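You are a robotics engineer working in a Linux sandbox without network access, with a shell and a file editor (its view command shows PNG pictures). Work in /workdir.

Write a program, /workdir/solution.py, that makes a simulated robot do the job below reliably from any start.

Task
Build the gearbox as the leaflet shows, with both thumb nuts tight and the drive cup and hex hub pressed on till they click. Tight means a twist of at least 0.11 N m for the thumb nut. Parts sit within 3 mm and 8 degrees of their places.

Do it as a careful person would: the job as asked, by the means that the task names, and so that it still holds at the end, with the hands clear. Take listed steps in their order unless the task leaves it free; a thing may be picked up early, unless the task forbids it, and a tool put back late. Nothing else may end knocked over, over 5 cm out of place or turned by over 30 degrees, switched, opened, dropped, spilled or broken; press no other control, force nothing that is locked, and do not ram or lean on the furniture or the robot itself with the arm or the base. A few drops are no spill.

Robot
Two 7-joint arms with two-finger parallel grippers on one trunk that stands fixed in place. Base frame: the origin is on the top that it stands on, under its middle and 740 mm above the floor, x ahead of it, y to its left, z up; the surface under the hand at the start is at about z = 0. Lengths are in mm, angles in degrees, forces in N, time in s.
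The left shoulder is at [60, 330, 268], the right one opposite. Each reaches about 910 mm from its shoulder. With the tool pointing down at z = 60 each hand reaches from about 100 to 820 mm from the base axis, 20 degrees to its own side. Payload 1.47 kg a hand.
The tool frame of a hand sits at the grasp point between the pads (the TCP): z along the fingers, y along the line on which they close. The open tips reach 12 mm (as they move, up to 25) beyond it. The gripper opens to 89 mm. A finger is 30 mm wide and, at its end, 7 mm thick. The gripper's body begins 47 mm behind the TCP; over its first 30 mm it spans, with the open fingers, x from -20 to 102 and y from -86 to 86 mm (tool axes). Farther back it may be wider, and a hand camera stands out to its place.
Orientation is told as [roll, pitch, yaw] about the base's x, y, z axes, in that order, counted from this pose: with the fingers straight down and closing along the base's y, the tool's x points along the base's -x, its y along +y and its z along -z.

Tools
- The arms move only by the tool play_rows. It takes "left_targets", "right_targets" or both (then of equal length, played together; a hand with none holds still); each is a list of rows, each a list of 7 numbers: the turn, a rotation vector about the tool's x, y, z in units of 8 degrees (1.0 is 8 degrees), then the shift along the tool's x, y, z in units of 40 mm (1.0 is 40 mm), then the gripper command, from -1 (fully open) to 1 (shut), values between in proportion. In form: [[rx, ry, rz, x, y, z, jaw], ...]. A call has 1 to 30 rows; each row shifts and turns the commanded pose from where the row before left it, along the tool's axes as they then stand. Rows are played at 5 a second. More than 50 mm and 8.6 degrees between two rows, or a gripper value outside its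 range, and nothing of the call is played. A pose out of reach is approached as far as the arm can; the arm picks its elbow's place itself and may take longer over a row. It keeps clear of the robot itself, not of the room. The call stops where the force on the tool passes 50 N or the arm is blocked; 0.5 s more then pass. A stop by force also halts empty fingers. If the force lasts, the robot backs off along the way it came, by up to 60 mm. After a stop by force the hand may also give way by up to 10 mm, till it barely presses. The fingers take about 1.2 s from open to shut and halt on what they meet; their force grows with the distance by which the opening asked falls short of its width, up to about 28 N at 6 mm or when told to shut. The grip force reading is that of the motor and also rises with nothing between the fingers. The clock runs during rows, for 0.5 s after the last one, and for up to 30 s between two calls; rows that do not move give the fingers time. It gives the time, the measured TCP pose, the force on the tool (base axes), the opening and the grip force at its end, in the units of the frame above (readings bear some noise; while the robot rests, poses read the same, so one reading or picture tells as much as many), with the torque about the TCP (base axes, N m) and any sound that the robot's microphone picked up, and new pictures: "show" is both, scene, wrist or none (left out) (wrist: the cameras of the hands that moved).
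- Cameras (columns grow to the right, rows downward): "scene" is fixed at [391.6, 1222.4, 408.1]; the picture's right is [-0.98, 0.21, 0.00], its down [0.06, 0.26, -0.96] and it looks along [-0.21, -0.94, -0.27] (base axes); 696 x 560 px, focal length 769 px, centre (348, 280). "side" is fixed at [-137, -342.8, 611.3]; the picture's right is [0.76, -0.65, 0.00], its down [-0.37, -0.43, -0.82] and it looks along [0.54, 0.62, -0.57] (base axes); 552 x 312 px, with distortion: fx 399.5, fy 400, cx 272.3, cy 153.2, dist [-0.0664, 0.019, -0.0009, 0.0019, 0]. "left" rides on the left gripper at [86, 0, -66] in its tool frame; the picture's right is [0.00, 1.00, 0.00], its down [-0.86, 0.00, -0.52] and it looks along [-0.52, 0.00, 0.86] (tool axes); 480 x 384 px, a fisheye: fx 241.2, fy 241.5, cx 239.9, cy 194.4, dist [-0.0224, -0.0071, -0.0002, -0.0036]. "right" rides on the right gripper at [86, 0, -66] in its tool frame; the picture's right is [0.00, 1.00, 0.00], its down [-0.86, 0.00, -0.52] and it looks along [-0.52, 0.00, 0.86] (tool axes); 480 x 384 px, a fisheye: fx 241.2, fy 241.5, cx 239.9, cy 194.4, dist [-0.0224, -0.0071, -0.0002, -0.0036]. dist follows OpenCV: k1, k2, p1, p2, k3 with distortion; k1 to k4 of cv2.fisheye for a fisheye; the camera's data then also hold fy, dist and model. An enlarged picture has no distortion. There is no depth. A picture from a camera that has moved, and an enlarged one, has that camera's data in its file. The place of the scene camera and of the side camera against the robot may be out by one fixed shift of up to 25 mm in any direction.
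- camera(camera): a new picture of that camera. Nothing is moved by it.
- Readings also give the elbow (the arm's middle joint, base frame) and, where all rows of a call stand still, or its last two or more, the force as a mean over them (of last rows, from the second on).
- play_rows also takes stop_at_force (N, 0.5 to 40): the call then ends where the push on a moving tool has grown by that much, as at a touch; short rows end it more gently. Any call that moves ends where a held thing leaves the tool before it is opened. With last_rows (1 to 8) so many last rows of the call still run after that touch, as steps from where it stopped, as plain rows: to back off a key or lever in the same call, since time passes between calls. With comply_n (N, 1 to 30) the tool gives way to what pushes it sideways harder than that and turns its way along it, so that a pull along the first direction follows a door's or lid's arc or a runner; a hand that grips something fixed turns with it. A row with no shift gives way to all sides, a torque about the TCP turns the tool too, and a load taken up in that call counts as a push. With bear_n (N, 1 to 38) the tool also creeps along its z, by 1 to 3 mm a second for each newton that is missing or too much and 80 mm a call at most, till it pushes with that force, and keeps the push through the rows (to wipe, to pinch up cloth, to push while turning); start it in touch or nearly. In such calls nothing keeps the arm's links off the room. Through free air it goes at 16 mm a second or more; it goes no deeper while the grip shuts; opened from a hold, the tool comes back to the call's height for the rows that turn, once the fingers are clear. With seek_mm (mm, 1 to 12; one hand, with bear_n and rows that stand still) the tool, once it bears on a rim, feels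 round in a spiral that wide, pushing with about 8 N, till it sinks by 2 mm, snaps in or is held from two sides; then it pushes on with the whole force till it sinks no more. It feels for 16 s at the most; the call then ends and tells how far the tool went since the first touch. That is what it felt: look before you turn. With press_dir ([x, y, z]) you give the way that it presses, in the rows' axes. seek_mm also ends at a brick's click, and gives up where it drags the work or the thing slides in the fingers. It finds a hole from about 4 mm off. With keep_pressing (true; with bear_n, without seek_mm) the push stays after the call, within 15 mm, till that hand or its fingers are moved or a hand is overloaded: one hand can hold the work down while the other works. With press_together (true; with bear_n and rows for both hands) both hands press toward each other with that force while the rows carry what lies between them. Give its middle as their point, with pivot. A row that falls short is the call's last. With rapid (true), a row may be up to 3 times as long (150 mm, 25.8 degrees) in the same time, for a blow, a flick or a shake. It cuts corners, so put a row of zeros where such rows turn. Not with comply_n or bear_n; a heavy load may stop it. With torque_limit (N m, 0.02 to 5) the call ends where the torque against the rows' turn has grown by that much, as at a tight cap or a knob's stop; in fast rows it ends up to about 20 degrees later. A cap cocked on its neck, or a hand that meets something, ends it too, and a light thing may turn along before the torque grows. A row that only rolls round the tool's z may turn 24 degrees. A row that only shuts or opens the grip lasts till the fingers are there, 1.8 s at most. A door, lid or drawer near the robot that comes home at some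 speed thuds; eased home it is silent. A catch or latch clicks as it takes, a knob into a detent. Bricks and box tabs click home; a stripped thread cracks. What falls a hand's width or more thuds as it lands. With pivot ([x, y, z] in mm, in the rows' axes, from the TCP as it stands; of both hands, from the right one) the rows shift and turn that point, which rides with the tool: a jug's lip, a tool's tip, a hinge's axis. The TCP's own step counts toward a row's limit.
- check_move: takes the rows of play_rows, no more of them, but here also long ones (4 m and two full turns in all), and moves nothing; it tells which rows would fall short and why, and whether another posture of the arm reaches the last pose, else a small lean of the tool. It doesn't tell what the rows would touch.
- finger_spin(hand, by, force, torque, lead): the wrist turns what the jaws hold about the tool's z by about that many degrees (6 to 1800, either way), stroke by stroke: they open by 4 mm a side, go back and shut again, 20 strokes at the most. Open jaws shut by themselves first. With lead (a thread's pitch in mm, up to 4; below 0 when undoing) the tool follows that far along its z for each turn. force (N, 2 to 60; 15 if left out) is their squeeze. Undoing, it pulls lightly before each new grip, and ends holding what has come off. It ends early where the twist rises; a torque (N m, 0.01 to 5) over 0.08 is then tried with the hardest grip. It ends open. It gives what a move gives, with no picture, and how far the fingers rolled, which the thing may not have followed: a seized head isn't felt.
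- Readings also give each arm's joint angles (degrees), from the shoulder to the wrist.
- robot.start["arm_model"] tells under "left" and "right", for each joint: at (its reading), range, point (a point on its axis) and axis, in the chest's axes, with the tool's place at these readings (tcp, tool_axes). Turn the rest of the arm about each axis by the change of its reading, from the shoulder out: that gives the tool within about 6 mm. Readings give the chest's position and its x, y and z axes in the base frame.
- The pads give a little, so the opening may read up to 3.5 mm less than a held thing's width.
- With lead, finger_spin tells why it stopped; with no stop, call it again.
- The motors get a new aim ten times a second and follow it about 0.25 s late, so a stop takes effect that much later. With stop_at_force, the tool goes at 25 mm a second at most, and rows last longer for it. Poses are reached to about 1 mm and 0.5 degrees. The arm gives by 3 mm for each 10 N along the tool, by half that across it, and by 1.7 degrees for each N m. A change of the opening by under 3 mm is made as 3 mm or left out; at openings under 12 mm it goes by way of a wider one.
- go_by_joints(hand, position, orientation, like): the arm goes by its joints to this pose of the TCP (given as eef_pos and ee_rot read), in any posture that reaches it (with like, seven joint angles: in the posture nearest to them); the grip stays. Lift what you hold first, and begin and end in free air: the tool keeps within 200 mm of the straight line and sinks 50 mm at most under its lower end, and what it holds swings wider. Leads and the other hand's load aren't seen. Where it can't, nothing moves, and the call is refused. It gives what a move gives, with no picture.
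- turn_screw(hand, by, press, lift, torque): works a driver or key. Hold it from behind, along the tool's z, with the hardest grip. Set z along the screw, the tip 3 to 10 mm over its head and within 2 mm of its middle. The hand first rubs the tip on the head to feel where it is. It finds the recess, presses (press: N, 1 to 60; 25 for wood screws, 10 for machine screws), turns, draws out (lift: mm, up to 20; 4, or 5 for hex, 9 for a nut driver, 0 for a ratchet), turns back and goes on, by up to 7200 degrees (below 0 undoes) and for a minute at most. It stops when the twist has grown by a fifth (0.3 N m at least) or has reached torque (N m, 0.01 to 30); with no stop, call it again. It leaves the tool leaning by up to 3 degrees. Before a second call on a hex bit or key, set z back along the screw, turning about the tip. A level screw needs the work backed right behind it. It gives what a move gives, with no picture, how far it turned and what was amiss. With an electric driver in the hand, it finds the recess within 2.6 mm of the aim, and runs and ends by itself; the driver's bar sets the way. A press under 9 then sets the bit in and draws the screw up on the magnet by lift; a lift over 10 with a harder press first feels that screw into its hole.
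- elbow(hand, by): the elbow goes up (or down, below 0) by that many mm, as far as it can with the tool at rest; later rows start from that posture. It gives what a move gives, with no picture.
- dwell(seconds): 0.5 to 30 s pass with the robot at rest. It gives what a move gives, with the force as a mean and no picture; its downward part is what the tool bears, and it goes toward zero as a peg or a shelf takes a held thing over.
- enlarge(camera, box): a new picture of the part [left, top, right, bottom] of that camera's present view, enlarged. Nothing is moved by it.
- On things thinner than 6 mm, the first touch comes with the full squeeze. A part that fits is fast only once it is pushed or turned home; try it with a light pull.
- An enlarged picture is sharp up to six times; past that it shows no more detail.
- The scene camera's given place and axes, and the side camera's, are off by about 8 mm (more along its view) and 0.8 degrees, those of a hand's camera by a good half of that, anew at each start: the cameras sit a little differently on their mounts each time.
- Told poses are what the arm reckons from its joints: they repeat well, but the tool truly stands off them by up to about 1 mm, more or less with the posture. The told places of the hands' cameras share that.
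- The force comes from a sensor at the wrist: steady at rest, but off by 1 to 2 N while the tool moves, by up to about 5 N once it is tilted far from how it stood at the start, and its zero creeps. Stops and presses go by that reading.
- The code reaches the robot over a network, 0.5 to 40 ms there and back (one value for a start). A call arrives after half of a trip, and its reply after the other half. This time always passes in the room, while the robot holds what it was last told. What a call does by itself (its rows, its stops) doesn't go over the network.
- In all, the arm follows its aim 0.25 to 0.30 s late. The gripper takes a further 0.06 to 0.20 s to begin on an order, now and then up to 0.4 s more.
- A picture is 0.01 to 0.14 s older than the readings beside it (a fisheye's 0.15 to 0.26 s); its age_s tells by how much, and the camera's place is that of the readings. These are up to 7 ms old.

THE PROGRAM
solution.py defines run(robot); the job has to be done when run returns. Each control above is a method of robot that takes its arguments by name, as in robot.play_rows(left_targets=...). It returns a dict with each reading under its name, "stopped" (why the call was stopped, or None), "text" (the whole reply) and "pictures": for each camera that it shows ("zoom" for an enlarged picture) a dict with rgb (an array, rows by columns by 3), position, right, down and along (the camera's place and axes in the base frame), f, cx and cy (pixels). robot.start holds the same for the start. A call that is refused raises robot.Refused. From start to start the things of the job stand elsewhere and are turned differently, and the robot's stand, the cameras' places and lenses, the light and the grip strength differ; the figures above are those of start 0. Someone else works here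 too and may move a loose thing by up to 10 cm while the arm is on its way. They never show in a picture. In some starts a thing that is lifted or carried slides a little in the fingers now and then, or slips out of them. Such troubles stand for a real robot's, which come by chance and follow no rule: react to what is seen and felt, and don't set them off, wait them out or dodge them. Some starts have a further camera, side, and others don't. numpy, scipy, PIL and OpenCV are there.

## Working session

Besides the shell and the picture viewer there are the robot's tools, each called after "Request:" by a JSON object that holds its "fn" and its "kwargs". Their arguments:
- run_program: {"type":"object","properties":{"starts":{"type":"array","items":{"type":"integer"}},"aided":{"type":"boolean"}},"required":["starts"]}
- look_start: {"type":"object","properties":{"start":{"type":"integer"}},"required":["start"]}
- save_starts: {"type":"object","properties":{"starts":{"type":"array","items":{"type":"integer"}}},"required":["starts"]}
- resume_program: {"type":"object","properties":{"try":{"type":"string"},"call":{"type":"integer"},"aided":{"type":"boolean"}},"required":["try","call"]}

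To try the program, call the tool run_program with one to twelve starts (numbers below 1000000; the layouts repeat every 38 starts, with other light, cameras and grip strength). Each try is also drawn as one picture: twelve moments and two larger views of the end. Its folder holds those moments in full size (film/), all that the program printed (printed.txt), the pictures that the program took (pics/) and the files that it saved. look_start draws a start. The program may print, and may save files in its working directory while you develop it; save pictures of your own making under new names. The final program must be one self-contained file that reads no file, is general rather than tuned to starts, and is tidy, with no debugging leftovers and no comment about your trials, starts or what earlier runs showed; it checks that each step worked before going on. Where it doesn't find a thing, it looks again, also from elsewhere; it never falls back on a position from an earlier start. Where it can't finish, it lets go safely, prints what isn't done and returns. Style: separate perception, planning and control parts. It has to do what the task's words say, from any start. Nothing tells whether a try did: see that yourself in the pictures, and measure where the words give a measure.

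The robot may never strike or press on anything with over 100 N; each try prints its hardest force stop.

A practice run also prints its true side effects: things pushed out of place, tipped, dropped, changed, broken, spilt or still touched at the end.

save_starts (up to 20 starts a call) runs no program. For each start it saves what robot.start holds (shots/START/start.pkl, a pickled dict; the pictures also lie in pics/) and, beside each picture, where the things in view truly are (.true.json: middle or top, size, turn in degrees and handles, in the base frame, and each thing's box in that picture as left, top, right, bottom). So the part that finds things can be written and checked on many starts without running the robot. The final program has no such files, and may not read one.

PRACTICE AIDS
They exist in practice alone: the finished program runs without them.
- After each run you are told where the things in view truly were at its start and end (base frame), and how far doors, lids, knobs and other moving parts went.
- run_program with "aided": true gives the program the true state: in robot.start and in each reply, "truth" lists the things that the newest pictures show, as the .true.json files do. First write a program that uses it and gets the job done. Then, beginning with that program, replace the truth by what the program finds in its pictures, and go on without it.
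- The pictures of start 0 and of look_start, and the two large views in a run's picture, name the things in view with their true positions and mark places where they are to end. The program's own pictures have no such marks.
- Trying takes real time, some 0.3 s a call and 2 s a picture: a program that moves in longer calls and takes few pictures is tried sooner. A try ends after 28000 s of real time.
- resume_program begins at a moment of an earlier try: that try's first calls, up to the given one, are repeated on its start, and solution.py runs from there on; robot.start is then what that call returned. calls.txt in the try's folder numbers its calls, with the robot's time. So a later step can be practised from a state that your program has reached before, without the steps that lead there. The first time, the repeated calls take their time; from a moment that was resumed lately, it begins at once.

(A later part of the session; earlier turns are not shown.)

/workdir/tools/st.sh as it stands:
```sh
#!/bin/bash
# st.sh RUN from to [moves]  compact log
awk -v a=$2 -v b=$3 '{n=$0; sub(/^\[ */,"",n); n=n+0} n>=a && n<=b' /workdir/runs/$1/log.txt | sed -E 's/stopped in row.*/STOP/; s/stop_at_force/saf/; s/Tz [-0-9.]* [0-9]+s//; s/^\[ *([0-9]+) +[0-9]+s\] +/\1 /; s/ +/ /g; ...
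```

```bash
cd /workdir && bash tools/st.sh 048_start223 425 460 1 | cut -c1-260; grep -n "PRINT\|REFUSED" runs/048_start223/log.txt | head -40 | cut -c1-250
```

```text
425 play_ r 6 [362.5 299.3 145.4] [-0.2 59.9 -75.4] w 23.2 F [-0.3 0.4 -0.1] 
426 measure base r 0.63 [349. 292.9 0.1] t0.3 h-107.5 moved [1.5 0.6 0.1]
427 seated drive cup 51.97 0.46 [-0. 0.1 52. ] t0.4
427 DONE fit the drive cup
427 STEP press the drive cup home
428 play_ l 1 [225.3 616.1 350.3] [0.1 0. -120.1] w 0.0 F [-0.1 -0.6 -0.1] 
429 go_by r [463.7 33.2 297.2] [-25.5 32.4 -119. ] w 23.2 F [-0.4 0.4 -0.2] 
430 go_by r [390.3 -330.1 350.4] [-0.2 0.2 -180. ] w 23.2 F [0.2 0.3 0.1] 
432 go_by l [358.9 322.1 170.1] [0. 0. -165.3] w 0.0 F [0. -0.5 -0.3] 
434 measure base l 0.63 [347.3 292.7 0.3] t0.2 h-108.0 moved [-1.7 -0.2 0.1]
435 play_ l 14 {'saf': 4} [357. 322.6 110.3] [0.1 -0.1 -165.2] w 0.0 F [-0.3 -0.6 -0.2] 
436 play_ l 9 {'saf': 4} [357.5 322.8 100.4] [0.1 0. -165.2] w 0.0 F [-0.3 -0.5 0.6] STOP
437 play_ l 8 {'bear_n': 15} [359.4 322.6 98.7] [0.2 0.1 -165.2] w 0.0 F [-4.1 -0.5 14.9] 
438 play_ l 8 {'bear_n': 19} [359.4 322.5 94.5] [0.2 0.2 -165.2] w 0.0 F [-4.9 -0.1 17.9] ['heard: snap']
439 play_ l 7 [357.3 322.5 145.9] [0.1 0. -165.2] w 0.0 F [0.1 -0.4 -0.5] 
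440 play_ l 1 [357.3 322.5 145.9] [0.1 0. -165.2] w 40.0 F [0. -0.4 -0.4] 
441 measure base l 0.62 [348.2 292.6 0.2] t0.1 h-108.5 moved [0.9 -0.1 -0.1]
442 seated drive cup 44.14 0.58 [-0.2 -0.2 44.1] t0.2
442 DONE press the drive cup home
442 STEP fit the hex hub
443 play_ r 1 [390. -330. 349.7] [0.1 0. 180. ] w 31.3 F [-0.1 0.2 -0.2] 
444 go_by l [224.7 616.2 350.3] [0.2 -0.1 -119.9] w 40.0 F [-0.1 -0.5 -0.1] 
446 go_by r [534.6 -157.3 220.8] [15.8 23. -146. ] w 31.3 F [0.2 0. 0.2] 
447 go_by r [311.7 106.6 106.9] [0.2 43.1 -104.8] w 31.3 F [-0.2 -0.2 0.1] 
449 measure hex hub r 0.76 [318.8 129.9 7.7] t87.5 h-104.3 moved [1.2 -0.8 -0.2]
449 close_on the hex hub right [312.8 106.4 32.1] lean 42 cost 2.0
450 play_ r 17 {'saf': 5} [313.3 106.8 31.5] [-0.1 42.5 -104.5] w 31.3 F [-0.3 0.3 0. ] 
451 play_ r 1 [313.2 106.6 31.4] [-0.1 42.5 -104.5] w 19.7 F [0. 0.5 0.4] 
452 play_ r 6 [312.6 106.3 106.8] [-0.1 42.5 -104.5] w 19.7 F [-0.2 0.3 0. ] 
453 go_by r [272.8 36.6 306.8] [0.1 42.4 -104.4] w 19.7 F [0. 0.4 -0.3] 
454 REFUSED go_by_joints {'hand': 'right', 'position': [467.5032357349684, 135.49721983522102, 462.6402222376072], 'orientation': [-39.66391
454 PRINT fit the hex hub: a move of the right arm was refused: it found no way there; nothing moved
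455 REFUSED go_by_joints {'hand': 'right', 'position': [410.26968412354523, 39.70568158694812, 106.405958226058], 'orientation': [-0.1023046
455 PRINT fit the hex hub: a move of the right arm was refused: it found no way there; nothing moved
456 REFUSED go_by_joints {'hand': 'right', 'position': [411.1706983791857, 162.12953100802488, 280.2065451254398], 'orientation': [-30.06882
456 PRINT fit the hex hub: a move of the right arm was refused: it found no way there; nothing moved
457 go_by r [266.7 26.1 417.4] [-0.1 42.2 -104.5] w 19.7 F [-0.3 0.3 -0.1] 
458 REFUSED go_by_joints {'hand': 'right', 'position': [394.50757797709787, 205.09218492550116, 463.38242704711286], 'orientation': [-57.578
458 PRINT fit the hex hub: a move of the right arm was refused: it found no way there; nothing moved
459 play_ r 3 [266.9 26.4 467. ] [-0.1 42.1 -104.5] w 19.7 F [-0.3 0.4 -0.3] 
460 REFUSED go_by_joints {'hand': 'right', 'position': [383.0011108097548, 220.09982972422392, 511.9216998013652], 'orientation': [-65.75598
460 PRINT fit the hex hub: a move of the right arm was refused: it found no way there; nothing moved
180:[ 178   445s] PRINT the output gear did not go in
470:[ 454  1829s] REFUSED go_by_joints {'hand': 'right', 'position': [467.5032357349684, 135.49721983522102, 462.6402222376072], 'orientation': [-39.6639109040342, 67.48118617687561, -177.4846617229415], 'like': [32.435818805736695, -3.91260032153651
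471:[ 454  1829s] PRINT fit the hex hub: a move of the right arm was refused: it found no way there; nothing moved
472:[ 455  1830s] REFUSED go_by_joints {'hand': 'right', 'position': [410.26968412354523, 39.70568158694812, 106.405958226058], 'orientation': [-0.10230461768483272, 43.034122473238305, 179.81772949380752], 'like': [55.318517789743595, 10.90473268625
473:[ 455  1830s] PRINT fit the hex hub: a move of the right arm was refused: it found no way there; nothing moved
474:[ 456  1832s] REFUSED go_by_joints {'hand': 'right', 'position': [411.1706983791857, 162.12953100802488, 280.2065451254398], 'orientation': [-30.068820061095025, 50.88748402191485, -176.3699736950096], 'like': [46.259285336346785, 3.0964412754987
475:[ 456  1832s] PRINT fit the hex hub: a move of the right arm was refused: it found no way there; nothing moved
477:[ 458  1834s] REFUSED go_by_joints {'hand': 'right', 'position': [394.50757797709787, 205.09218492550116, 463.38242704711286], 'orientation': [-57.57887368760282, 57.361210712257076, 176.48720848496419], 'like': [38.84264355461635, 0.967498995345
478:[ 458  1834s] PRINT fit the hex hub: a move of the right arm was refused: it found no way there; nothing moved
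480:[ 460  1837s] REFUSED go_by_joints {'hand': 'right', 'position': [383.0011108097548, 220.09982972422392, 511.9216998013652], 'orientation': [-65.75598007950302, 57.085568271605595, 173.89503725775592], 'like': [37.30931022128302, 2.96749899534516
481:[ 460  1837s] PRINT fit the hex hub: a move of the right arm was refused: it found no way there; nothing moved
483:[ 462  1841s] REFUSED go_by_joints {'hand': 'right', 'position': [298.71682824843845, 250.46185767942228, 657.1610636224748], 'orientation': [-88.28383147111126, 60.96457370586077, 168.80686391322698], 'like': [38.58906798336278, 8.01364780013517
484:[ 462  1841s] PRINT fit the hex hub: a move of the right arm was refused: it found no way there; nothing moved
485:[ 463  1843s] REFUSED go_by_joints {'hand': 'right', 'position': [284.09220802772177, 238.47924703826024, 698.8844823557687], 'orientation': [-98.75318684170628, 64.12141445870809, 157.41909685314735], 'like': [39.2956658866143, 4.421247605355330
486:[ 463  1843s] PRINT fit the hex hub: a move of the right arm was refused: it found no way there; nothing moved
488:[ 465  1847s] REFUSED go_by_joints {'hand': 'right', 'position': [352.4606355250277, 139.66853561565165, 766.2198616701572], 'orientation': [-103.15923108913769, 26.466118011788, 132.85692134453086], 'like': [34.977902296395726, -13.2956638684550
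489:[ 465  1847s] PRINT fit the hex hub: a move of the right arm was refused: it found no way there; nothing moved
491:[ 467  1855s] REFUSED go_by_joints {'hand': 'right', 'position': [528.9345311929604, 221.5194207682122, 369.37484296566174], 'orientation': [-55.159624096452504, 22.58554692770487, 122.16264719009531], 'like': [49.751953775899366, 21.134997990690
492:[ 467  1855s] PRINT fit the hex hub: a move of the right arm was refused: it found no way there; nothing moved
493:[ 468  1856s] REFUSED go_by_joints {'hand': 'right', 'position': [546.97033128519, 195.73521536107333, 470.36103715298464], 'orientation': [-71.56286135520298, 21.64600256978457, 109.00619455990443], 'like': [83.18360197504417, 19.07047170020276,
494:[ 468  1856s] PRINT fit the hex hub: a move of the right arm was refused: it found no way there; nothing moved
495:[ 469  1857s] REFUSED go_by_joints {'hand': 'right', 'position': [544.5875929995719, 163.64303817153018, 517.944617784447], 'orientation': [-72.65944696294999, 19.953320366391594, 105.53343350169429], 'like': [84.24349882992145, 13.68187140803299
496:[ 469  1857s] PRINT fit the hex hub: a move of the right arm was refused: it found no way there; nothing moved
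497:[ 470  1859s] REFUSED go_by_joints {'hand': 'right', 'position': [413.9216420735409, 232.7644169995131, 458.30394506448323], 'orientation': [-62.01536444902623, -7.466879683105877, 126.51797296808097], 'like': [92.42866979556565, 3.74272057573101
498:[ 470  1859s] PRINT fit the hex hub: a move of the right arm was refused: it found no way there; nothing moved
499:[ 471  1860s] REFUSED go_by_joints {'hand': 'right', 'position': [473.89500010140773, 193.16662817183538, 612.3503670093123], 'orientation': [-81.58934521878555, -3.227064586491506, 125.53401986630082], 'like': [95.81860153093048, 2.9362240876966
500:[ 471  1860s] PRINT fit the hex hub: a move of the right arm was refused: it found no way there; nothing moved
501:[ 472  1861s] REFUSED go_by_joints {'hand': 'right', 'position': [668.290624492211, -56.16808023953132, 612.3503670093125], 'orientation': [-81.58934521878557, -3.2270645864915317, 98.11269808899264], 'like': [68.39727975362231, 2.936224087696608
502:[ 472  1861s] PRINT fit the hex hub: a move of the right arm was refused: it found no way there; nothing moved
505:[ 473  1863s] REFUSED go_by_joints {'hand': 'right', 'position': [506.9080753268589, 197.45910876378883, 355.2279532792841], 'orientation': [-59.359099398130255, 38.44254340860971, 142.80960573310023], 'like': [78.9592588948718, 14.90236634312928
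506:[ 473  1863s] PRINT take the hands away: a move of the right arm was refused: it found no way there; nothing moved
507:[ 474  1864s] REFUSED go_by_joints {'hand': 'right', 'position': [497.47880437057165, 139.37146800680745, 499.34745478417364], 'orientation': [-67.81734630725339, 33.087706130476064, 133.398212637199], 'like': [82.36810474251827, -3.1736883233503
508:[ 474  1864s] PRINT take the hands away: a move of the right arm was refused: it found no way there; nothing moved
509:[ 475  1866s] REFUSED go_by_joints {'hand': 'right', 'position': [499.70638092743343, 167.81039821264474, 432.5419732346892], 'orientation': [-64.08289246441699, 35.00366697531483, 138.2387838213688], 'like': [80.367290879217, 4.361734983576575, 
510:[ 475  1866s] PRINT take the hands away: a move of the right arm was refused: it found no way there; nothing moved
511:[ 476  1867s] REFUSED go_by_joints {'hand': 'right', 'position': [519.9601159011684, 225.24703063560122, 384.2258540877846], 'orientation': [-65.55009483789705, 31.513427688623306, 127.37474127222134], 'like': [82.40928533634678, 19.9964412754988
512:[ 476  1867s] PRINT take the hands away: a move of the right arm was refused: it found no way there; nothing moved
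513:[ 477  1869s] REFUSED go_by_joints {'hand': 'right', 'position': [429.9955007697283, 222.33369988191606, 458.30562578890164], 'orientation': [-62.27150298538633, -0.6128305831801907, 128.4936473626523], 'like': [90.77631657703931, 3.7427205757309
514:[ 477  1869s] PRINT take the hands away: a move of the right arm was refused: it found no way there; nothing moved
515:[ 478  1870s] REFUSED go_by_joints {'hand': 'right', 'position': [457.7781848785198, 155.36988815841016, 537.6855863493741], 'orientation': [-63.281086128931115, -4.548809314782926, 119.70383243807072], 'like': [90.77554907786937, -5.045663868455
```

```bash
cd /workdir && wc -l src/*.py && cat src/50_arm.py
```

```text
   129 src/00_head.py
   264 src/10_solids.py
   194 src/15_kit.py
   148 src/17_body.py
   235 src/20_view.py
    64 src/25_chart.py
   164 src/27_bench.py
   337 src/30_eyes.py
   608 src/40_plan.py
   203 src/50_arm.py
   490 src/60_job.py
  2836 total
# ======================================================================================
# Control: the moves of one arm
# ======================================================================================

STILL = np.zeros(6)


@dataclass(eq=False)
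class Load:
    """The part in a hand."""
    kind: Kind
    model: Kind
    hold: Hold


class Arm:
    """One arm with its last readings.

    Its aim is the pose that it was last told to take. While it works among things, it knows its way out.
    """

    def __init__(self, robot, hand):
        self.robot, self.hand = robot, hand
        self.kinematics = Kinematics(robot.start["arm_model"][hand], np.array(robot.start["chest position"]))
        self.load, self.way_out, self.snaps = None, (), 0
        self.read(robot.start)
        self.aim, self.opening = self.tool, self.width
        self.lens = View(robot.camera(camera=hand)["pictures"][hand])
        self.mount = inverse(self.tool) @ self.lens.told

    def read(self, reply):
        self.tool = tool_pose(reply[f"{self.hand}_eef_pos"], reply[f"{self.hand}_ee_rot"])
        self.joints = np.array(reply[f"{self.hand}_joint angles"], float)
        self.width = reply[f"{self.hand}_grip_width"]
        self.push = reply[f"{self.hand}_force"][2]
        self.twist = reply[f"{self.hand}_ft_torque"][2]
        self.snaps += bool(re.search(r"heard:.*(snap|click)", reply["text"]))

    # ---- its shape ----

    @property
    def eye(self):
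        return (self.tool @ self.mount)[:3, 3]

    def balls(self):
        """The hand with its load, in the tool's frame."""
        balls = hand_balls(round(self.width))
        if not self.load:
            return balls
        hull = self.load.model.plain.hull
        points = apply(inverse(self.load.hold.tool), hull[::len(hull) // 90 + 1])
        return balls + Balls(points, np.ones(len(points)), np.full(len(points), 2.0))

    def body(self):
        return self.kinematics.body(self.joints, self.tool, self.width)

    def shapes(self):
        """The hand and the load, as shapes with their poses."""
        load = [(self.load.model.plain, self.tool @ inverse(self.load.hold.tool))] if self.load else []
        return hand_shapes(self.tool, self.width) + load

    # ---- calls ----

    def call(self, control, **arguments):
        """Makes one call, and tells whether the force or twist asked for ended it."""
        try:
            reply = control(**arguments)
        except self.robot.Refused as refusal:
            raise Balked(f"a move of the {self.hand} arm was refused: {refusal}",
                         self.hand, self.aim, arguments.get("like")) from None
        self.read(reply)
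        stopped = reply["stopped"] or ""
        if self.load and ("left the tool" in stopped or not self.grips(self.load.hold.width)):
            lost, self.load = Lost(f"the {self.load.kind.name} left the fingers", self.tool[:3, 3] * (1, 1, 0)), None
            self.rest()
            self.aim = self.tool
            raise lost
        if stopped:
            self.aim = self.tool
        if stopped and "asked" not in stopped:
            raise Balked(stopped, self.hand, self.tool)
        return bool(stopped)

    def play(self, steps, openings=None, **options):
        """Plays steps, each a shift and a rotation vector; tells whether a touch ended them."""
        jaws = np.clip(1 - 2 * np.array(openings or [self.opening] * len(steps)) / OPEN, -1, 1)
        rows = np.c_[np.array(steps)[:, 3:] / 8, np.array(steps)[:, :3] / 40, jaws].tolist()
        for first in range(0, len(steps), 30):
            if self.call(self.robot.play_rows, **{f"{self.hand}_targets": rows[first:first + 30]}, **options):
                return True
            self.aim = reduce(np.matmul, map(nudge, steps[first:first + 30]), self.aim)
        return False

    def rest(self):
        self.call(self.robot.dwell, seconds=0.5)

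    def grips(self, width):
        return width - 4.5 < self.width < width + 2.5

    def set_fingers(self, opening):
        """Opens the fingers to this width; at 0 they shut on what is between them."""
        if abs(opening - self.opening) > 1:
            self.opening = opening
            self.play([STILL])

    # ---- moves ----

    def move(self, *tools, step=40.0, settle=False, **options):
        """Goes straight from each of these poses to the next; tells whether a touch ended it."""
        steps = [each for start, goal in itertools.pairwise((self.aim, *tools)) for each in steps_to(start, goal, step)]
        touched = self.play(steps + [STILL] * 2 * settle, **options)
        if not touched and not is_near(self.tool, self.aim, 5, 3):
            self.aim = self.tool
            raise Balked(f"the {self.hand} arm fell short", self.hand, tools[-1])
        return touched

    def follow(self, route):
        """Goes through these postures, and comes to rest at the last."""
        for posture in route:
            if is_near(self.tool, posture.tool, 100, 20) and np.abs(posture.joints - self.joints).max() < 25:
                self.move(posture.tool, step=25)
            else:
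                self.swing(posture)
        self.rest()

    def swing(self, posture):
        """Goes by the joints, in legs so plain that the robot has no cause to take another way."""
        for legs in range(int(np.abs(posture.joints - self.joints)[:4].max() / 80) + 1, 9):
            joints = np.linspace(self.joints, posture.joints, 8 * legs + 1)
            tools = self.kinematics.forward(joints)[0]
            if all(is_plain(tools[first:first + 9]) for first in range(0, 8 * legs, 8)):
                break
        for like, tool in zip(joints[8::8], [*tools[8:-1:8], posture.tool]):
            self.call(self.robot.go_by_joints, hand=self.hand, position=tool[:3, 3].tolist(),
                      orientation=orientation_of(tool).tolist(), like=like.tolist())
            self.aim = tool

    def feel(self, tool, force):
        """Goes slowly toward a pose, till something pushes back with this force."""
        self.play(steps_to(self.aim, tool, 2), stop_at_force=force)

    def ease(self, free):
        """Rises till the push is as it was when free, so that a springy catch cannot throw the load off."""
        for _ in range(10):
            if self.push > free + 0.7:
                self.play(steps_to(self.aim, shift(z=1.5) @ self.aim, 2))

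    def enter(self, stop):
        """Comes down to a stop, and tells whether it got near enough."""
        self.way_out = stop.way_out
        touched = self.move(*stop.way_in, step=5, stop_at_force=5)
        return is_near(self.tool, stop.at.tool, 2.5 if touched else 3.6, 2)

    def back_out(self):
        shifts, self.way_out = self.way_out, ()
        if not is_near(self.tool, self.aim, 3, 2):
            self.aim = self.tool
        self.move(*(each @ self.aim for each in shifts), step=20, settle=True)
        if not is_near(self.tool, self.aim, 1.6, 1):
            self.aim = self.tool

    def stroke(self, angle, opening, **options):
        """Turns a nut by this angle and goes back for a new grip; tells whether its twist ended that."""
        forth = rolls(angle, 23.9)
        return self.play(forth + [STILL] + [-step for step in forth] + [STILL],
                         [0] * len(forth) + [opening] * (len(forth) + 1) + [0], **options)

    def bear(self, force):
        """Pushes along the tool with this force for a moment."""
        self.play([STILL] * 8, bear_n=force)

    def let_up(self):
        """Rises out of a push, after which the aim may lie deeper than the tool got."""
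        self.play([np.array([0, 0, -12.0, 0, 0, 0])] * 5 + [STILL] * 2)
        self.aim, self.way_out = self.tool, ()


def steps_to(start, goal, step):
    """Equal steps along the straight way between two poses."""
    motion = six_of(inverse(start) @ goal)
    count = int(max(np.linalg.norm(motion[:3]) / step, np.linalg.norm(motion[3:]) / 7)) + 1
    poses = [nudge(motion * k / count) for k in range(count + 1)]
    return [six_of(inverse(a) @ b) for a, b in itertools.pairwise(poses)]


def rolls(angle, step):
    """Equal steps round the tool's own axis that follow a nut's thread."""
    count = int(abs(angle) / step) + 1
    return [np.array([0, 0, NUT_PITCH / 360, 0, 0, 1]) * angle / count] * count


def is_plain(tools):
    """Whether a path neither sags nor strays nor sways far from the straight way between its ends."""
    line = np.linspace(tools[0], tools[-1], len(tools))
    stray, sway = (np.linalg.norm(off, axis=1).max() for off in ((tools - line)[:, :3, 3], (tools - line)[:, 2, :3]))
    return tools[:, 2, 3].min() > line[:, 2, 3].min() - 35 and stray < 150 and sway < 0.25


def is_near(a, b, length, angle):
    apart = six_of(inverse(a) @ b)
    return np.linalg.norm(apart[:3]) < length and np.linalg.norm(apart[3:]) < angle
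```

```bash
cd /workdir && cat src/40_plan.py
```

```text
# ======================================================================================
# Planning: holds, postures and routes
# ======================================================================================

LIFT = 75.0
MOST_TILT = 61.0
DROPS = (0.0, 5.0, 11.0)
CORNERS = (0, -12, 12)
NUT_GRIP_HEIGHT, NUT_OPENING = 55.0, 22.0
NO_POSES = np.empty((0, 4, 4))
SPINS = np.array([turn("z", angle) for angle in range(0, 360, 15)])


@dataclass(frozen=True, eq=False)
class Hold:
    """How a part lies in the hand: the tool's pose in the part's frame, and the width gripped."""
    tool: np.ndarray
    width: float
    cost: float = 0.0


@dataclass(eq=False)
class Posture:
    tool: np.ndarray
    joints: np.ndarray


@dataclass(eq=False)
class Stop:
    """Where a hand works on a part, with the posture above from which it comes, at the last straight down."""
    hand: str
    at: Posture
    above: Posture
    opening: float
    cost: float
    straight: float

    @property
    def way_in(self):
        return self.above.tool, shift(z=min(self.straight, LIFT / 2)) @ self.at.tool, self.at.tool

    @property
    def way_out(self):
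        """The shifts by which the hand leaves again."""
        return [tool @ inverse(self.at.tool) for tool in self.way_in[1::-1]]


@dataclass(eq=False)
class Transfer:
    thing: Thing
    hold: Hold
    take: Stop
    cost: float


@dataclass(eq=False)
class Tightening:
    """One hand holds the gearbox; the other rolls through an arc, starting at its stop."""
    holder: Stop
    width: float
    spinner: Stop
    arc: float
    cost: float


def other_hand(hand):
    return HANDS[hand == HANDS[0]]


def upright_tool(shoulder, bearing, radius, height):
    """The tool pointing down at this bearing and radius from a shoulder, with its camera outward."""
    return shift(*shoulder[:2], height) @ turn("z", bearing) @ shift(radius) @ leaning(180)


def pad_pose(width, tilt, corner, yaw=0.0):
    """The tool's pose when a point near the end of its pads lies at the origin."""
    return leaning(yaw, tilt) @ shift(-corner, 0, 4 - tip_reach(width))


@cache
def holds_of(kind):
    """The ways to grip a part firmly, without a finger or the hand's body running into it."""
    holds = []
    tilts = range(-165, 181, 15) if kind.round else range(-60, 61, 15)
    for section, tilt, corner in itertools.product(kind.sections, tilts, CORNERS):
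        axis = upright_line((section.x, 0), section.foot, section.top, 0.25)[:, :3]
        for (rank, height), yaw in itertools.product(enumerate(section.heights), section.yaws):
            tool = shift(section.x, 0, height) @ pad_pose(section.width, tilt, corner, yaw)
            x, _, z = apply(inverse(tool), axis).T
            within = tip_reach(section.width) - z
            touch = 0.25 * np.sum((np.abs(x) <= PAD_HALF_WIDTH) & (within >= 0) & (within <= PAD_LENGTH))
            if touch >= 3.5:
                on_edge = corner != 0 and abs(wrap(tilt, 180)) < 30
                holds.append(Hold(tool, section.width, section.cost + 0.25 * rank + on_edge + 2 / touch))
    if kind in (CUP, HUB, NUT, BEARING):
        length = kind.shape.hull[:, 2].max()
        holds += [Hold(shift(z=length / 2) @ turn("y", 90) @ pad_pose(length, tilt, corner, yaw), length, 1.5)
                  for tilt, corner, yaw in itertools.product(range(-60, 31, 15), CORNERS, (90, 270))]
    return [hold for hold in holds if hold_room(kind, hold) > -0.7]


def hold_room(kind, hold):
    """The least gap between a part and the hand that holds it, however a round part is spun."""
    balls = hand_balls(hold.width).at(SPINS[:4 if kind.round else 1] @ hold.tool)
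    return (kind.plain.gap(balls.centres) - balls.radii).min()


def turns_of(kind, where, step=12):
    """The poses that a part at this pose cannot be told from, as far as gripping it goes.

    Of a part that lies or leans, they are so many spins apart; by default the fingers close on the level.
    """
    if not kind.round:
        return where[None]
    axis = where[:3, 2]
    if abs(axis[2]) > 0.98:
        level = np.diag([1.0, np.sign(axis[2]), np.sign(axis[2])])
        return pose(where[:3, 3], turn_onto(level[2], axis) @ level) @ SPINS
    across = unit(np.cross(UP, axis))
    return pose(where[:3, 3], np.column_stack([np.cross(across, axis), across, axis])) @ SPINS[::step]


def slid(way, length):
    """Shifts at close steps along a straight way."""
    return np.array([pose(each * way) for each in np.linspace(0, length, int(length / 3) + 2)])


def lifted(tools, lift, straight):
    """The tools raised by lift. Above the height straight they also draw back from where they point."""
    moved = tools.copy()
    moved[:, :3, 3] += lift * UP - 1.1 * max(lift - straight, 0) * unit(tools[:, :3, 2] * (1, 1, 0))
    return moved


def leans_of(tools):
    return np.degrees(np.arccos(np.clip(-tools[:, 2, 2], -1, 1)))


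def lean_cost(leans):
    return (leans / 45) ** 2 + np.clip((leans - 5) / 25, 0, 0.4)


def ranked_holds(kind, starts, goals):
    """The holds with which the tool stays upright enough at both ends, each with its least cost."""
    ranked = []
    for hold in holds_of(kind):
        leans = np.array([leans_of(poses @ hold.tool).min(initial=180) for poses in (starts, goals)])
        if leans.max() <= MOST_TILT:
            ranked.append((hold.cost + lean_cost(leans).sum(), hold))
    return sorted(ranked, key=lambda entry: entry[0])


def leeway(balls, obstacles, most=12):
    """For each placing of the balls: how many margins they keep from the top and each obstacle."""
    gaps = [balls.centres[..., 2]]
    for obstacle in obstacles:
        gaps.append(obstacle.gap(balls.centres, balls.radii + most * balls.margins))
    return np.array([((gap - balls.radii) / balls.margins).min(axis=-1) for gap in gaps])


def crowding(leeways):
    """The cost of coming this near to things; infinite where a margin is not kept."""
    return np.where(leeways.min(axis=0) >= 1, np.sum(1 / np.clip(leeways, 1, 12) - 1 / 12, axis=0), np.inf)


def effort(joints, goal):
    return float(np.abs((goal - joints) * (1, 1, 1, 1, 0.6, 0.6, 0.4)).max()) / 150


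def cheapest(options):
    return min(options, key=lambda option: option.cost, default=None)


class Planner:
    """Finds postures and routes that keep the arms clear of the bench's things and of each other."""

    def __init__(self, arms, bench):
        self.arms, self.bench = arms, bench
        self.hands = list(HANDS)
        self.forgive()

    # ---- the room ----

    def fixtures(self):
        """What does not move, with the room round each arm's stand that the robot itself keeps out of."""
        stands = [each for arm in self.arms.values() for each in (arm.kinematics.stand, arm.kinematics.guard)]
        return self.bench.furniture() + self.bench.unknown() + stands

    def obstacles(self, hand, *without):
        """What is in this hand's way once the other is parked."""
        other = other_hand(hand)
        parked = self.parking(other)
        return (self.fixtures() + self.bench.loose(*without)
                + [self.arms[other].kinematics.body(parked.joints, parked.tool, OPEN)])

    def arm_leeway(self, hand, joints, balls, obstacles):
        """The leeway of the forearm, and that of the hand's balls from their own upper arm."""
        kinematics = self.arms[hand].kinematics
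        upper, fore = kinematics.links(joints)
        apart = np.linalg.norm(balls.centres[:, :, None] - upper.centres[:, None], axis=3)
        own = (apart - LINK_RADIUS - balls.radii[:, None]).min(axis=(1, 2)) / 5
        barred = [np.linalg.norm(fore.centres[:, 0] - wrist, axis=1) / 25 for wrist in self.barred[hand]]
        return np.vstack([leeway(fore, [each for each in obstacles if each is not kinematics.stand]), own, *barred])

    def postures(self, hand, tools, balls, obstacles, seeds=None):
        """The joint angles for these tool poses, and their costs."""
        kinematics = self.arms[hand].kinematics
        joints, solved = kinematics.solve(tools, seeds)
        placed = balls.at(tools)
        cost = (crowding(leeway(placed, obstacles)) + crowding(self.arm_leeway(hand, joints, placed, obstacles))
                + 8 / (np.abs(kinematics.slack(joints)) + 10) + np.maximum(20 - np.abs(joints[:, 5]), 0) / 10
                + np.minimum(np.abs(joints[:, 2]) / 5, 2)
                + np.maximum(np.abs(joints[:, 0]) - 65, 0) / 10)
        offs = np.abs(tools[:, None] - np.reshape(self.shunned[hand], (-1, 4, 4))) / (0.4, 0.4, 0.4, 25)
        near, same = ((offs.max(axis=(2, 3)) < share).sum(axis=1) for share in (1, 0.35))
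        return joints, np.where(solved & (same < 2), cost + 3 * near, np.inf)

    def shun(self, hand, tool, refused=None):
        """Makes later plans avoid a pose, and keep the wrist from where these refused joints would have it."""
        if refused is None:
            self.shunned[hand].append(tool)
        else:
            self.barred[hand].append(self.arms[hand].kinematics.links(refused)[1].centres[0, 0])

    def forgive(self):
        self.shunned, self.barred = ({hand: [] for hand in HANDS} for _ in range(2))

    def parking(self, hand):
        """A posture high up and to the arm's own side, where it is out of the other's way."""
        shoulder = self.arms[hand].kinematics.shoulder
        tools = np.array([upright_tool(shoulder, bearing * np.sign(shoulder[1]), 330, 350)
                          for bearing in (60, 40, 20, 0, -15)])
        joints, cost = self.postures(hand, tools, hand_balls(OPEN), self.fixtures())
        best = np.argmax(np.r_[np.isfinite(cost[:-1]), True])
        return Posture(tools[best], joints[best])

    # ---- looking ----

    def overview(self, hand):
        """A posture from which the camera sees the bench in front of its arm, up to the leaflets."""
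        kinematics = self.arms[hand].kinematics
        side = np.sign(kinematics.shoulder[1])
        kit = self.bench.heart(self.bench.base)[1] * side if self.bench.base else 290
        tool = shift(400, side * np.clip(kit, 60, 290), 370) @ leaning(180)
        return Posture(tool, kinematics.solve(tool[None])[0][0])

    def base_distance(self, hand):
        return distance(self.bench.base.pose[:2, 3], self.arms[hand].kinematics.shoulder[:2])

    def search_targets(self, near):
        """Points at which to look for a missing part, each with the distance to look from."""
        low, high = self.bench.span or (-300, 300)
        ys = np.linspace(low + 40, high - 40, int(max(high - low, 0) / 260) + 2)
        grid = [np.array([x, y, 0.0]) for x in (140, 400) for y in ys]
        if near is None:
            return [(point, reach) for reach in (400, 330, 440) for point in grid]
        grid.sort(key=lambda point: distance(point, near))
        return ([(near * (1, 1, 0), reach) for reach in (290, 230, 400)]
                + [(point, reach) for reach in (400, 330) for point in grid])

    def lookout(self, hands, target, reach, earlier=()):
        """A hand and a posture from which its camera sees the target, unlike the earlier eyes."""
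        options = []
        for hand in hands:
            arm, obstacles = self.arms[hand], self.obstacles(hand)
            yaws, leans = np.array(list(itertools.product(range(0, 360, 20), (0, -20, 18)))).T
            back = pose(-apply(arm.mount, (0, 0, reach)))
            tools = np.array([pose(target) @ leaning(yaw, lean) @ back for yaw, lean in zip(yaws, leans)])
            joints, costs = self.postures(hand, tools, arm.balls(), obstacles)
            screens = self.bench.furniture() + [each.kinematics.stand for each in self.arms.values()] + obstacles[-1:]
            for k in np.flatnonzero(np.isfinite(costs)):
                eye = (tools[k] @ arm.mount)[:3, 3]
                novelty = min([angle_between(eye - target, other - target) for other in earlier] + [50])
                cost = costs[k] + abs(leans[k]) / 30 + effort(arm.joints, joints[k]) - novelty / 10
                if not in_the_way(screens, eye, target[None])[0]:
                    options.append((cost, hand, Posture(tools[k], joints[k])))
        for _, hand, posture in sorted(options, key=lambda option: option[0])[:6]:
            if self.route(hand, posture, self.obstacles(hand)):
                return hand, posture
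        return None, None

    def vantage(self, stop, aside=0.0):
        """A posture near the one above a stop, from which the camera sees the place past the load."""
        above = stop.above.tool
        back = pose(above[:3, 2] * (1, 1, 0) * LIFT / above[2, 2] * (above[2, 0] < -0.3))
        tools = np.array([back @ above @ shift(0, side) for side in (aside, -aside)])
        joints, cost = self.postures(stop.hand, tools, self.arms[stop.hand].balls(), self.obstacles(stop.hand),
                                     [stop.above.joints] * 2)
        best = cost.argmin()
        return Posture(tools[best], joints[best]) if np.isfinite(cost[best]) else stop.above

    # ---- taking and leaving parts ----

    def stops(self, hand, tools, width, opening, obstacles, straight=LIFT):
        """Those of these tool poses that the hand can come down to, from this height straight down."""
        balls = hand_balls(opening, width)
        tools = tools[leans_of(tools) <= MOST_TILT + 3]
        for lift in (0, min(straight, 7), 12, 20, 32, 50):
            if len(tools):
                tools = tools[leeway(balls.at(lifted(tools, lift, straight)), obstacles).min(axis=0) >= 1]
        if not len(tools):
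            return []
        raised = lifted(tools, LIFT, straight)
        joints, cost = self.postures(hand, tools, balls, obstacles)
        above, cost_above = self.postures(hand, raised, balls, obstacles, joints)
        cost += 0.3 * cost_above + lean_cost(leans_of(tools)) + 2 * np.maximum(-tools[:, 2, 0] - 0.5, 0)
        smooth = (np.abs(above - joints) < (70, 40, 70, 40, 40, 40, 40)).all(axis=1)
        return [Stop(hand, Posture(tools[k], joints[k]), Posture(raised[k], above[k]), opening, cost[k], straight)
                for k in np.flatnonzero(np.isfinite(cost) & smooth)]

    def takes(self, hand, thing, hold):
        """The stops at which the hand gets this hold, with nothing else between its fingers."""
        tools, obstacles = turns_of(thing.kind, thing.pose, 1) @ hold.tool, self.obstacles(hand)
        tools = tools[leeway(hand_balls(hold.width).at(tools), self.bench.loose(thing)).min(axis=0) >= 0.5]
        for straight, (rank, play) in itertools.product(self.straights(thing), enumerate((12, 7))):
            if stops := self.stops(hand, tools, hold.width, hold.width + play, obstacles, straight):
                return [replace(stop, cost=stop.cost + 0.5 * rank) for stop in stops]
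        return []

    def straights(self, thing):
        """How far to go straight up from a thing. Beside an arm's stand, just enough to lift it off its rack."""
        heart = self.bench.heart(thing)
        if min(arm.kinematics.guard.gap(heart[None], np.inf)[0] for arm in self.arms.values()) > 70:
< truncated lines 324-367 >
... rooms = leeway(body.at(slid(way, length)), around, 40)[1:].min(axis=0)
            if rooms.min() > min(rooms[0], 2) - 2 and rooms[-1] > rooms[0] + 4:
                slides.append((length / 8 - min(rooms[-1], 35), way, length))
        for (_, way, length), hand in itertools.product(sorted(slides, key=lambda slide: slide[0]), self.hands):
            for stop in sorted(self.behind(hand, thing, way), key=lambda stop: stop.cost):
                tools = slid(way, length + 6) @ stop.at.tool
                tools = np.vstack([tools, slid(UP, LIFT)[::4] @ pose(-6 * way) @ tools[-1]])
                _, costs = self.postures(hand, tools, hand_balls(0), self.obstacles(hand, thing),
                                         [stop.at.joints] * len(tools))
                if np.isfinite(costs).all():
                    return stop, pose((length + 6) * way)
        return None, None

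    def behind(self, hand, thing, way):
        """The stops from which shut fingers can push a thing this way."""
        kind, tools = self.bench.model(thing.kind), []
        low = np.r_[self.bench.heart(thing)[:2], apply(thing.pose, kind.flesh)[:, 2].min() + 8]
        for yaw, tilt, side in itertools.product(range(0, 360, 90), range(-60, 61, 30), (0, -7, 7)):
            centred = pose(low + side * np.cross(UP, way)) @ pad_pose(0, tilt, 12 * np.sign(tilt), heading(way) + yaw)
            backed = slid(-way, kind.shape.size + 45) @ centred
            clear = leeway(hand_balls(0).at(backed), [Obstacle(kind.plain, thing.pose, 3.0)])[1] >= 1
            tools += list(backed[clear][:1])
        return [stop for straight in (LIFT, 0.0)
                for stop in self.stops(hand, np.array(tools).reshape(-1, 4, 4), 0, 0, self.obstacles(hand), straight)]

    def way_down(self, hand, load, goals):
        """Where to set a load down on its way to these poses."""
        stages = self.stages(load.model, goals)
        if load.kind is BASE:
            stages = itertools.chain([goals], stages)
        if stop := next(filter(None, (self.nearest(self.leaves(hand, load.hold, rests)) for rests in stages)), None):
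            return stop
        raise Failed(f"there is no room to set the {load.kind.name} down")

    def stages(self, kind, goals, thing=None):
        """Sets of poses in which to set a part down on its way to the goals; the better sets come first."""
        tilts = sorted(tilt for tilt in kind.rests if not thing or tilt < tilt_of(thing.pose) + 30)
        rests = [self.rests(kind, tilt, thing) for tilt in tilts]
        for poses in itertools.chain((self.handy(kind, each, goals, thing) for each in rests), rests):
            yield from (shift(z=drop) @ poses for drop in DROPS if len(poses))

    def handy(self, kind, rests, goals, thing):
        """Those of these resting poses from which one grip brings a part to one of the goals."""
        poses = []
        for (_, hold), hand in itertools.product(ranked_holds(kind, rests, goals), self.hands):
            if len(poses) < 12 and self.leaves(hand, hold, goals, thing):
                stops = self.stops(hand, rests @ hold.tool, hold.width, hold.width + 12, self.obstacles(hand, thing))
                poses += [turns_of(kind, stop.at.tool @ inverse(hold.tool))
                          for stop in sorted(stops, key=lambda stop: stop.cost)[:6]]
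        return np.vstack(poses + [NO_POSES])

    def pressing(self, seat, foot, opening):
        """The stop at which the fingertips stand on the part in this seat, once its foot is at this height."""
        base = self.bench.base
        top = base.pose @ seat.pose(foot + seat.kind.shape.hull[:, 2].max())
        tools = pose(top[:3, 3]) @ SPINS @ leaning(0) @ shift(z=-tip_reach(opening))
        rest = [Obstacle(self.bench.stack(without=seat), base.pose)]
        stop = self.nearest([stop for hand in HANDS
                             for stop in self.stops(hand, tools, opening, opening, self.obstacles(hand, base) + rest)])
        if not stop:
            raise Failed(f"neither hand can press on the {seat.name}")
        return stop

    def seat_goals(self, seat):
        return turns_of(seat.kind, self.bench.base.pose @ seat.pose(seat.release))

    def can_fit(self, seat, base):
        """Whether a hand has room to put a part in this seat while the base has this pose."""
        goals = turns_of(seat.kind, base @ seat.pose(seat.release))
        return any(self.leaves(hand, hold, goals, self.bench.base, *self.bench.all(seat.kind))
                   for _, hold in ranked_holds(seat.kind, goals, goals) for hand in HANDS)

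    def free_spots(self, without=None):
        """Points of the bench that both hands reach, and how much room there is round each."""
        spots = np.array([(x, y, 0.0) for x in range(160, 480, 20) for y in range(-300, 301, 20)])
        away = cdist([arm.kinematics.shoulder[:2] for arm in self.arms.values()], spots[:, :2])
        spots = spots[(away.min(axis=0) > 250) & (away.max(axis=0) < 660)]
        around = self.fixtures() + self.bench.loose(without)
        return spots, np.min([each.gap(spots + 5 * UP, np.inf) for each in around], axis=0)

    def rests(self, kind, tilt, without=None):
        """Poses at a few roomy spots in which a part can be set down at this tilt."""
        spots, room = self.free_spots(without)
        worth = np.minimum(room, kind.shape.size + 70) - np.abs(spots[:, 1]) / 10
        worth[room < kind.shape.size + 8] = -np.inf
        goals = []
        for _ in range(3):
            spot = spots[worth.argmax()]
            if np.isfinite(worth.max()):
                yaws = range(0, 360, 30) if tilt % 180 or not kind.round else (0,)
                goals += [turns_of(kind, kind.resting(tilt, yaw, spot)) for yaw in yaws]
            worth[np.linalg.norm(spots - spot, axis=1) < 70] = -np.inf
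        return np.vstack(goals + [NO_POSES])

    # ---- the thumb nuts ----

    def tightening(self, seat, base, built):
        """How to hold the gearbox at this pose by its other end, and turn the nut of this seat."""
        far = next(other for other in NUTS if other is not seat)
        height, width = (NUT_SEATED + 9, 17.3) if far in built else (NUT_SEATED + 6, 4.9)
        grips = np.array([base @ far.pose(height) @ spin @ pad_pose(width, tilt, -12)
                          for spin in SPINS for tilt in (-60, -50, -35)])
        shut = Stack([(BASE.shape, np.zeros(3), True)]
                     + [(other.kind.plain, other.pose()[:3, 3], True) for other in GEARS + [LID]])
        room = self.fixtures() + self.bench.loose(self.bench.base)
        options = []
        for spinner in HANDS:
            circle = self.circle(spinner, pose((base @ seat.pose(NUT_GRIP_HEIGHT))[:3, 3]), room)
            if circle:
                upper_arm = Obstacle(self.arms[spinner].kinematics.upper_arm(circle[0].at.joints))
                around = self.obstacles(other_hand(spinner), self.bench.base) + [Obstacle(shut, base), upper_arm]
                holders = self.stops(other_hand(spinner), grips, width, width + 14, around)
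                for holder in sorted(holders, key=lambda stop: stop.cost)[:24]:
                    options += self.free_arc(circle, holder, width)
        for option in sorted(options, key=lambda option: option.cost)[:12]:
            hand, around = option.spinner.hand, room + [Obstacle(shut, base), self.body_at(option.holder)]
            if self.route(hand, option.spinner.above, around, self.parking(hand)):
                return option
        return None

    def body_at(self, stop):
        return self.arms[stop.hand].kinematics.body(stop.at.joints, stop.at.tool, stop.opening)

    def circle(self, hand, centre, obstacles):
        """The stops round a nut, in the order of tightening, over the range of the last joint."""
        tools = np.array([centre @ pad_pose(NUT_OPENING, 0, 0, yaw) for yaw in range(0, 360, 12)])
        stops = self.stops(hand, tools, NUT_OPENING, NUT_OPENING, obstacles)
        return sorted((stop for stop in stops if abs(stop.at.joints[6]) < 160),
                      key=lambda stop: stop.at.joints[6] * self.arms[hand].kinematics.sense)

    def free_arc(self, circle, holder, width):
        """The longest run of stops in the circle that keeps clear of the holding arm, if any will do."""
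        hand, other = circle[0].hand, [self.body_at(holder)]
        free = np.ones(len(circle), bool)
        for postures in zip(*((stop.at, stop.above) for stop in circle)):
            balls = hand_balls(NUT_OPENING).at(np.array([posture.tool for posture in postures]))
            joints = np.array([posture.joints for posture in postures])
            free &= np.vstack([leeway(balls, other), self.arm_leeway(hand, joints, balls, other)]).min(axis=0) >= 1
        wrists = np.array([stop.at.joints[6] for stop in circle])[free]
        runs = np.split(np.flatnonzero(free), np.flatnonzero(np.abs(np.diff(wrists)) > 13) + 1)
        run = max(runs, key=len)
        run = run[max(0, len(run) - 23) // 2:][:23]
        if len(run) < 10:
            return []
        first = circle[run[0]]
        return [Tightening(holder, width, first, 12.0 * (len(run) - 1), holder.cost + first.cost + 60 / len(run))]

    # ---- the base's place ----

    def suits(self, base, spare=0.0):
        """Whether the rest of the work can be done with the base at this pose, even if it stands off by spare."""
        offs = polygon(4, spare) if spare else [(0, 0)]
        seats = [seat for seat in SEATS if seat not in self.bench.built]
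        return (all(self.can_fit(seat, shift(*off) @ base) for off in offs for seat in seats)
                and all(self.tightening(seat, base, NUTS[:k]) for k, seat in enumerate(NUTS)))

    def better_places(self):
        """A few free poses for the base that suit the rest of the work."""
        spots, _ = self.free_spots()
        poses = np.array([pose(spot) @ spin for spot in spots for spin in SPINS[:12:2]])
        inner = Balls(np.array([(x, 0, 5.0) for x, _ in LOBES]), np.array(LOBES)[:, 1], None).at(poses)
        room = np.min([(each.gap(inner.centres, 90) - inner.radii).min(axis=1)
                       for each in self.fixtures() + self.bench.loose(self.bench.base)], axis=0)
        worth = np.minimum(room, 35) - np.abs(poses[:, 1, 3]) / 8 - np.abs(poses[:, 0, 3] - 300) / 10
        roomy = (poses[k] for k in np.argsort(-worth)[:120] if room[k] > 12)
        places = list(itertools.islice((place for place in roomy if self.suits(place, 5)), 3))
        if not places:
            raise Failed("there is no free place for the base that both hands reach")
        return np.array(places + [place @ SPINS[12] for place in places])

    # ---- routes ----

    def route(self, hand, goal, obstacles=None, start=None):
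        """Postures through which the arm can swing to the goal with what it holds, if there are any.

        From a given start, only the plain routes are tried.
        """
        arm, plain = self.arms[hand], start is not None
        start = start or Posture(arm.tool, arm.joints)
        obstacles = obstacles or self.fixtures() + self.bench.loose() + [self.arms[other_hand(hand)].body()]
        ends = self.route_leeway(hand, np.array([start.joints, goal.joints]), obstacles).min(axis=1)
        ends = np.where(ends > 1, 0.7 * ends, 1.3 * np.minimum(ends, 0) - 1)

        @cache
        def room(a, b):
            least = self.route_leeway(hand, between(a.joints, b.joints), obstacles).min(axis=1)
            return least[least < ends].min(initial=np.inf)

        first, last = self.raised(hand, start), self.raised(hand, goal)
        middles = self.waypoints(hand, start.joints, goal.joints)
        routes = ([[]] + [[via] for via in first + last] + [list(vias) for vias in zip(first, last)]
                  + [[via] for via in middles] + [[a, via, b] for a, b in zip(first, last) for via in middles])
        detours = ([a, via, b] for via in self.detours(hand, start.joints, goal.joints, obstacles)
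                   for a, b in ((start, goal), (first[0], last[0])))
        for wanted, tried in ((3, routes[:10]), (1, routes[:10] if plain else itertools.chain(routes, detours))):
            for vias in tried:
                if all(room(a, b) >= wanted for a, b in itertools.pairwise([start, *vias, goal])):
                    return [via for via in vias if via is not start and via is not goal] + [goal]
        return None

    def route_leeway(self, hand, joints, obstacles):
        arm = self.arms[hand]
        balls = arm.balls().at(arm.kinematics.forward(joints)[0])
        balls = Balls(balls.centres, balls.radii, np.maximum(balls.margins, 3))
        return np.vstack([leeway(balls, obstacles), self.arm_leeway(hand, joints, balls, obstacles)])

    def raised(self, hand, posture):
        """Postures higher up than this one, the higher ones also nearer to the middle of the reach."""
        kinematics = self.arms[hand].kinematics
        outward = (posture.tool[:3, 3] - kinematics.shoulder) * (1, 1, 0)
        back = unit(outward) * np.clip(400 - np.linalg.norm(outward), -80, 80)
        tools = np.array([pose(share * back + lift * UP) @ posture.tool
                          for share, lift in ((0, 50), (0.5, 110), (1, 200))])
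        joints, solved = kinematics.solve(tools, [posture.joints] * len(tools))
        return [Posture(tools[k], joints[k]) if solved[k] else posture for k in range(len(tools))]

    def waypoints(self, hand, start, goal):
        """Upright postures over the bench through which to go round things."""
        kinematics = self.arms[hand].kinematics
        tools = np.array([upright_tool(kinematics.shoulder, bearing, radius, height)
                          for radius, height in ((400, 200), (330, 330))
                          for bearing in ((start[0] + goal[0]) / 2 * kinematics.sense, 0)])
        upright, _ = kinematics.solve(tools)
        joints = np.vstack([np.c_[upright[:, :6], np.full(len(upright), roll)] for roll in (goal[6], start[6], 0)])
        return [Posture(*each) for each in zip(kinematics.forward(joints)[0], joints)]

    def detours(self, hand, start, goal, obstacles):
        """Roomy postures scattered round the way from one posture to another."""
        kinematics, random = self.arms[hand].kinematics, np.random.default_rng(0)
        joints = start + random.random((400, 1)) * (goal - start)
        joints += random.normal(size=(400, 7)) * (25, 15, 5, 15, 5, 15, 60)
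        joints = joints[kinematics.slack(joints) > 0]
        joints = joints[self.route_leeway(hand, joints, obstacles).min(axis=0) > 3][:50]
        yield from (Posture(*each) for each in zip(kinematics.forward(joints)[0], joints))


def between(start, goal):
    """Joint angles at close steps from one posture to another."""
    steps = np.abs((goal - start) / (1.5, 1.5, 1.5, 1.5, 3, 3, 6)).max()
    return np.linspace(start, goal, int(steps) + 2)
```

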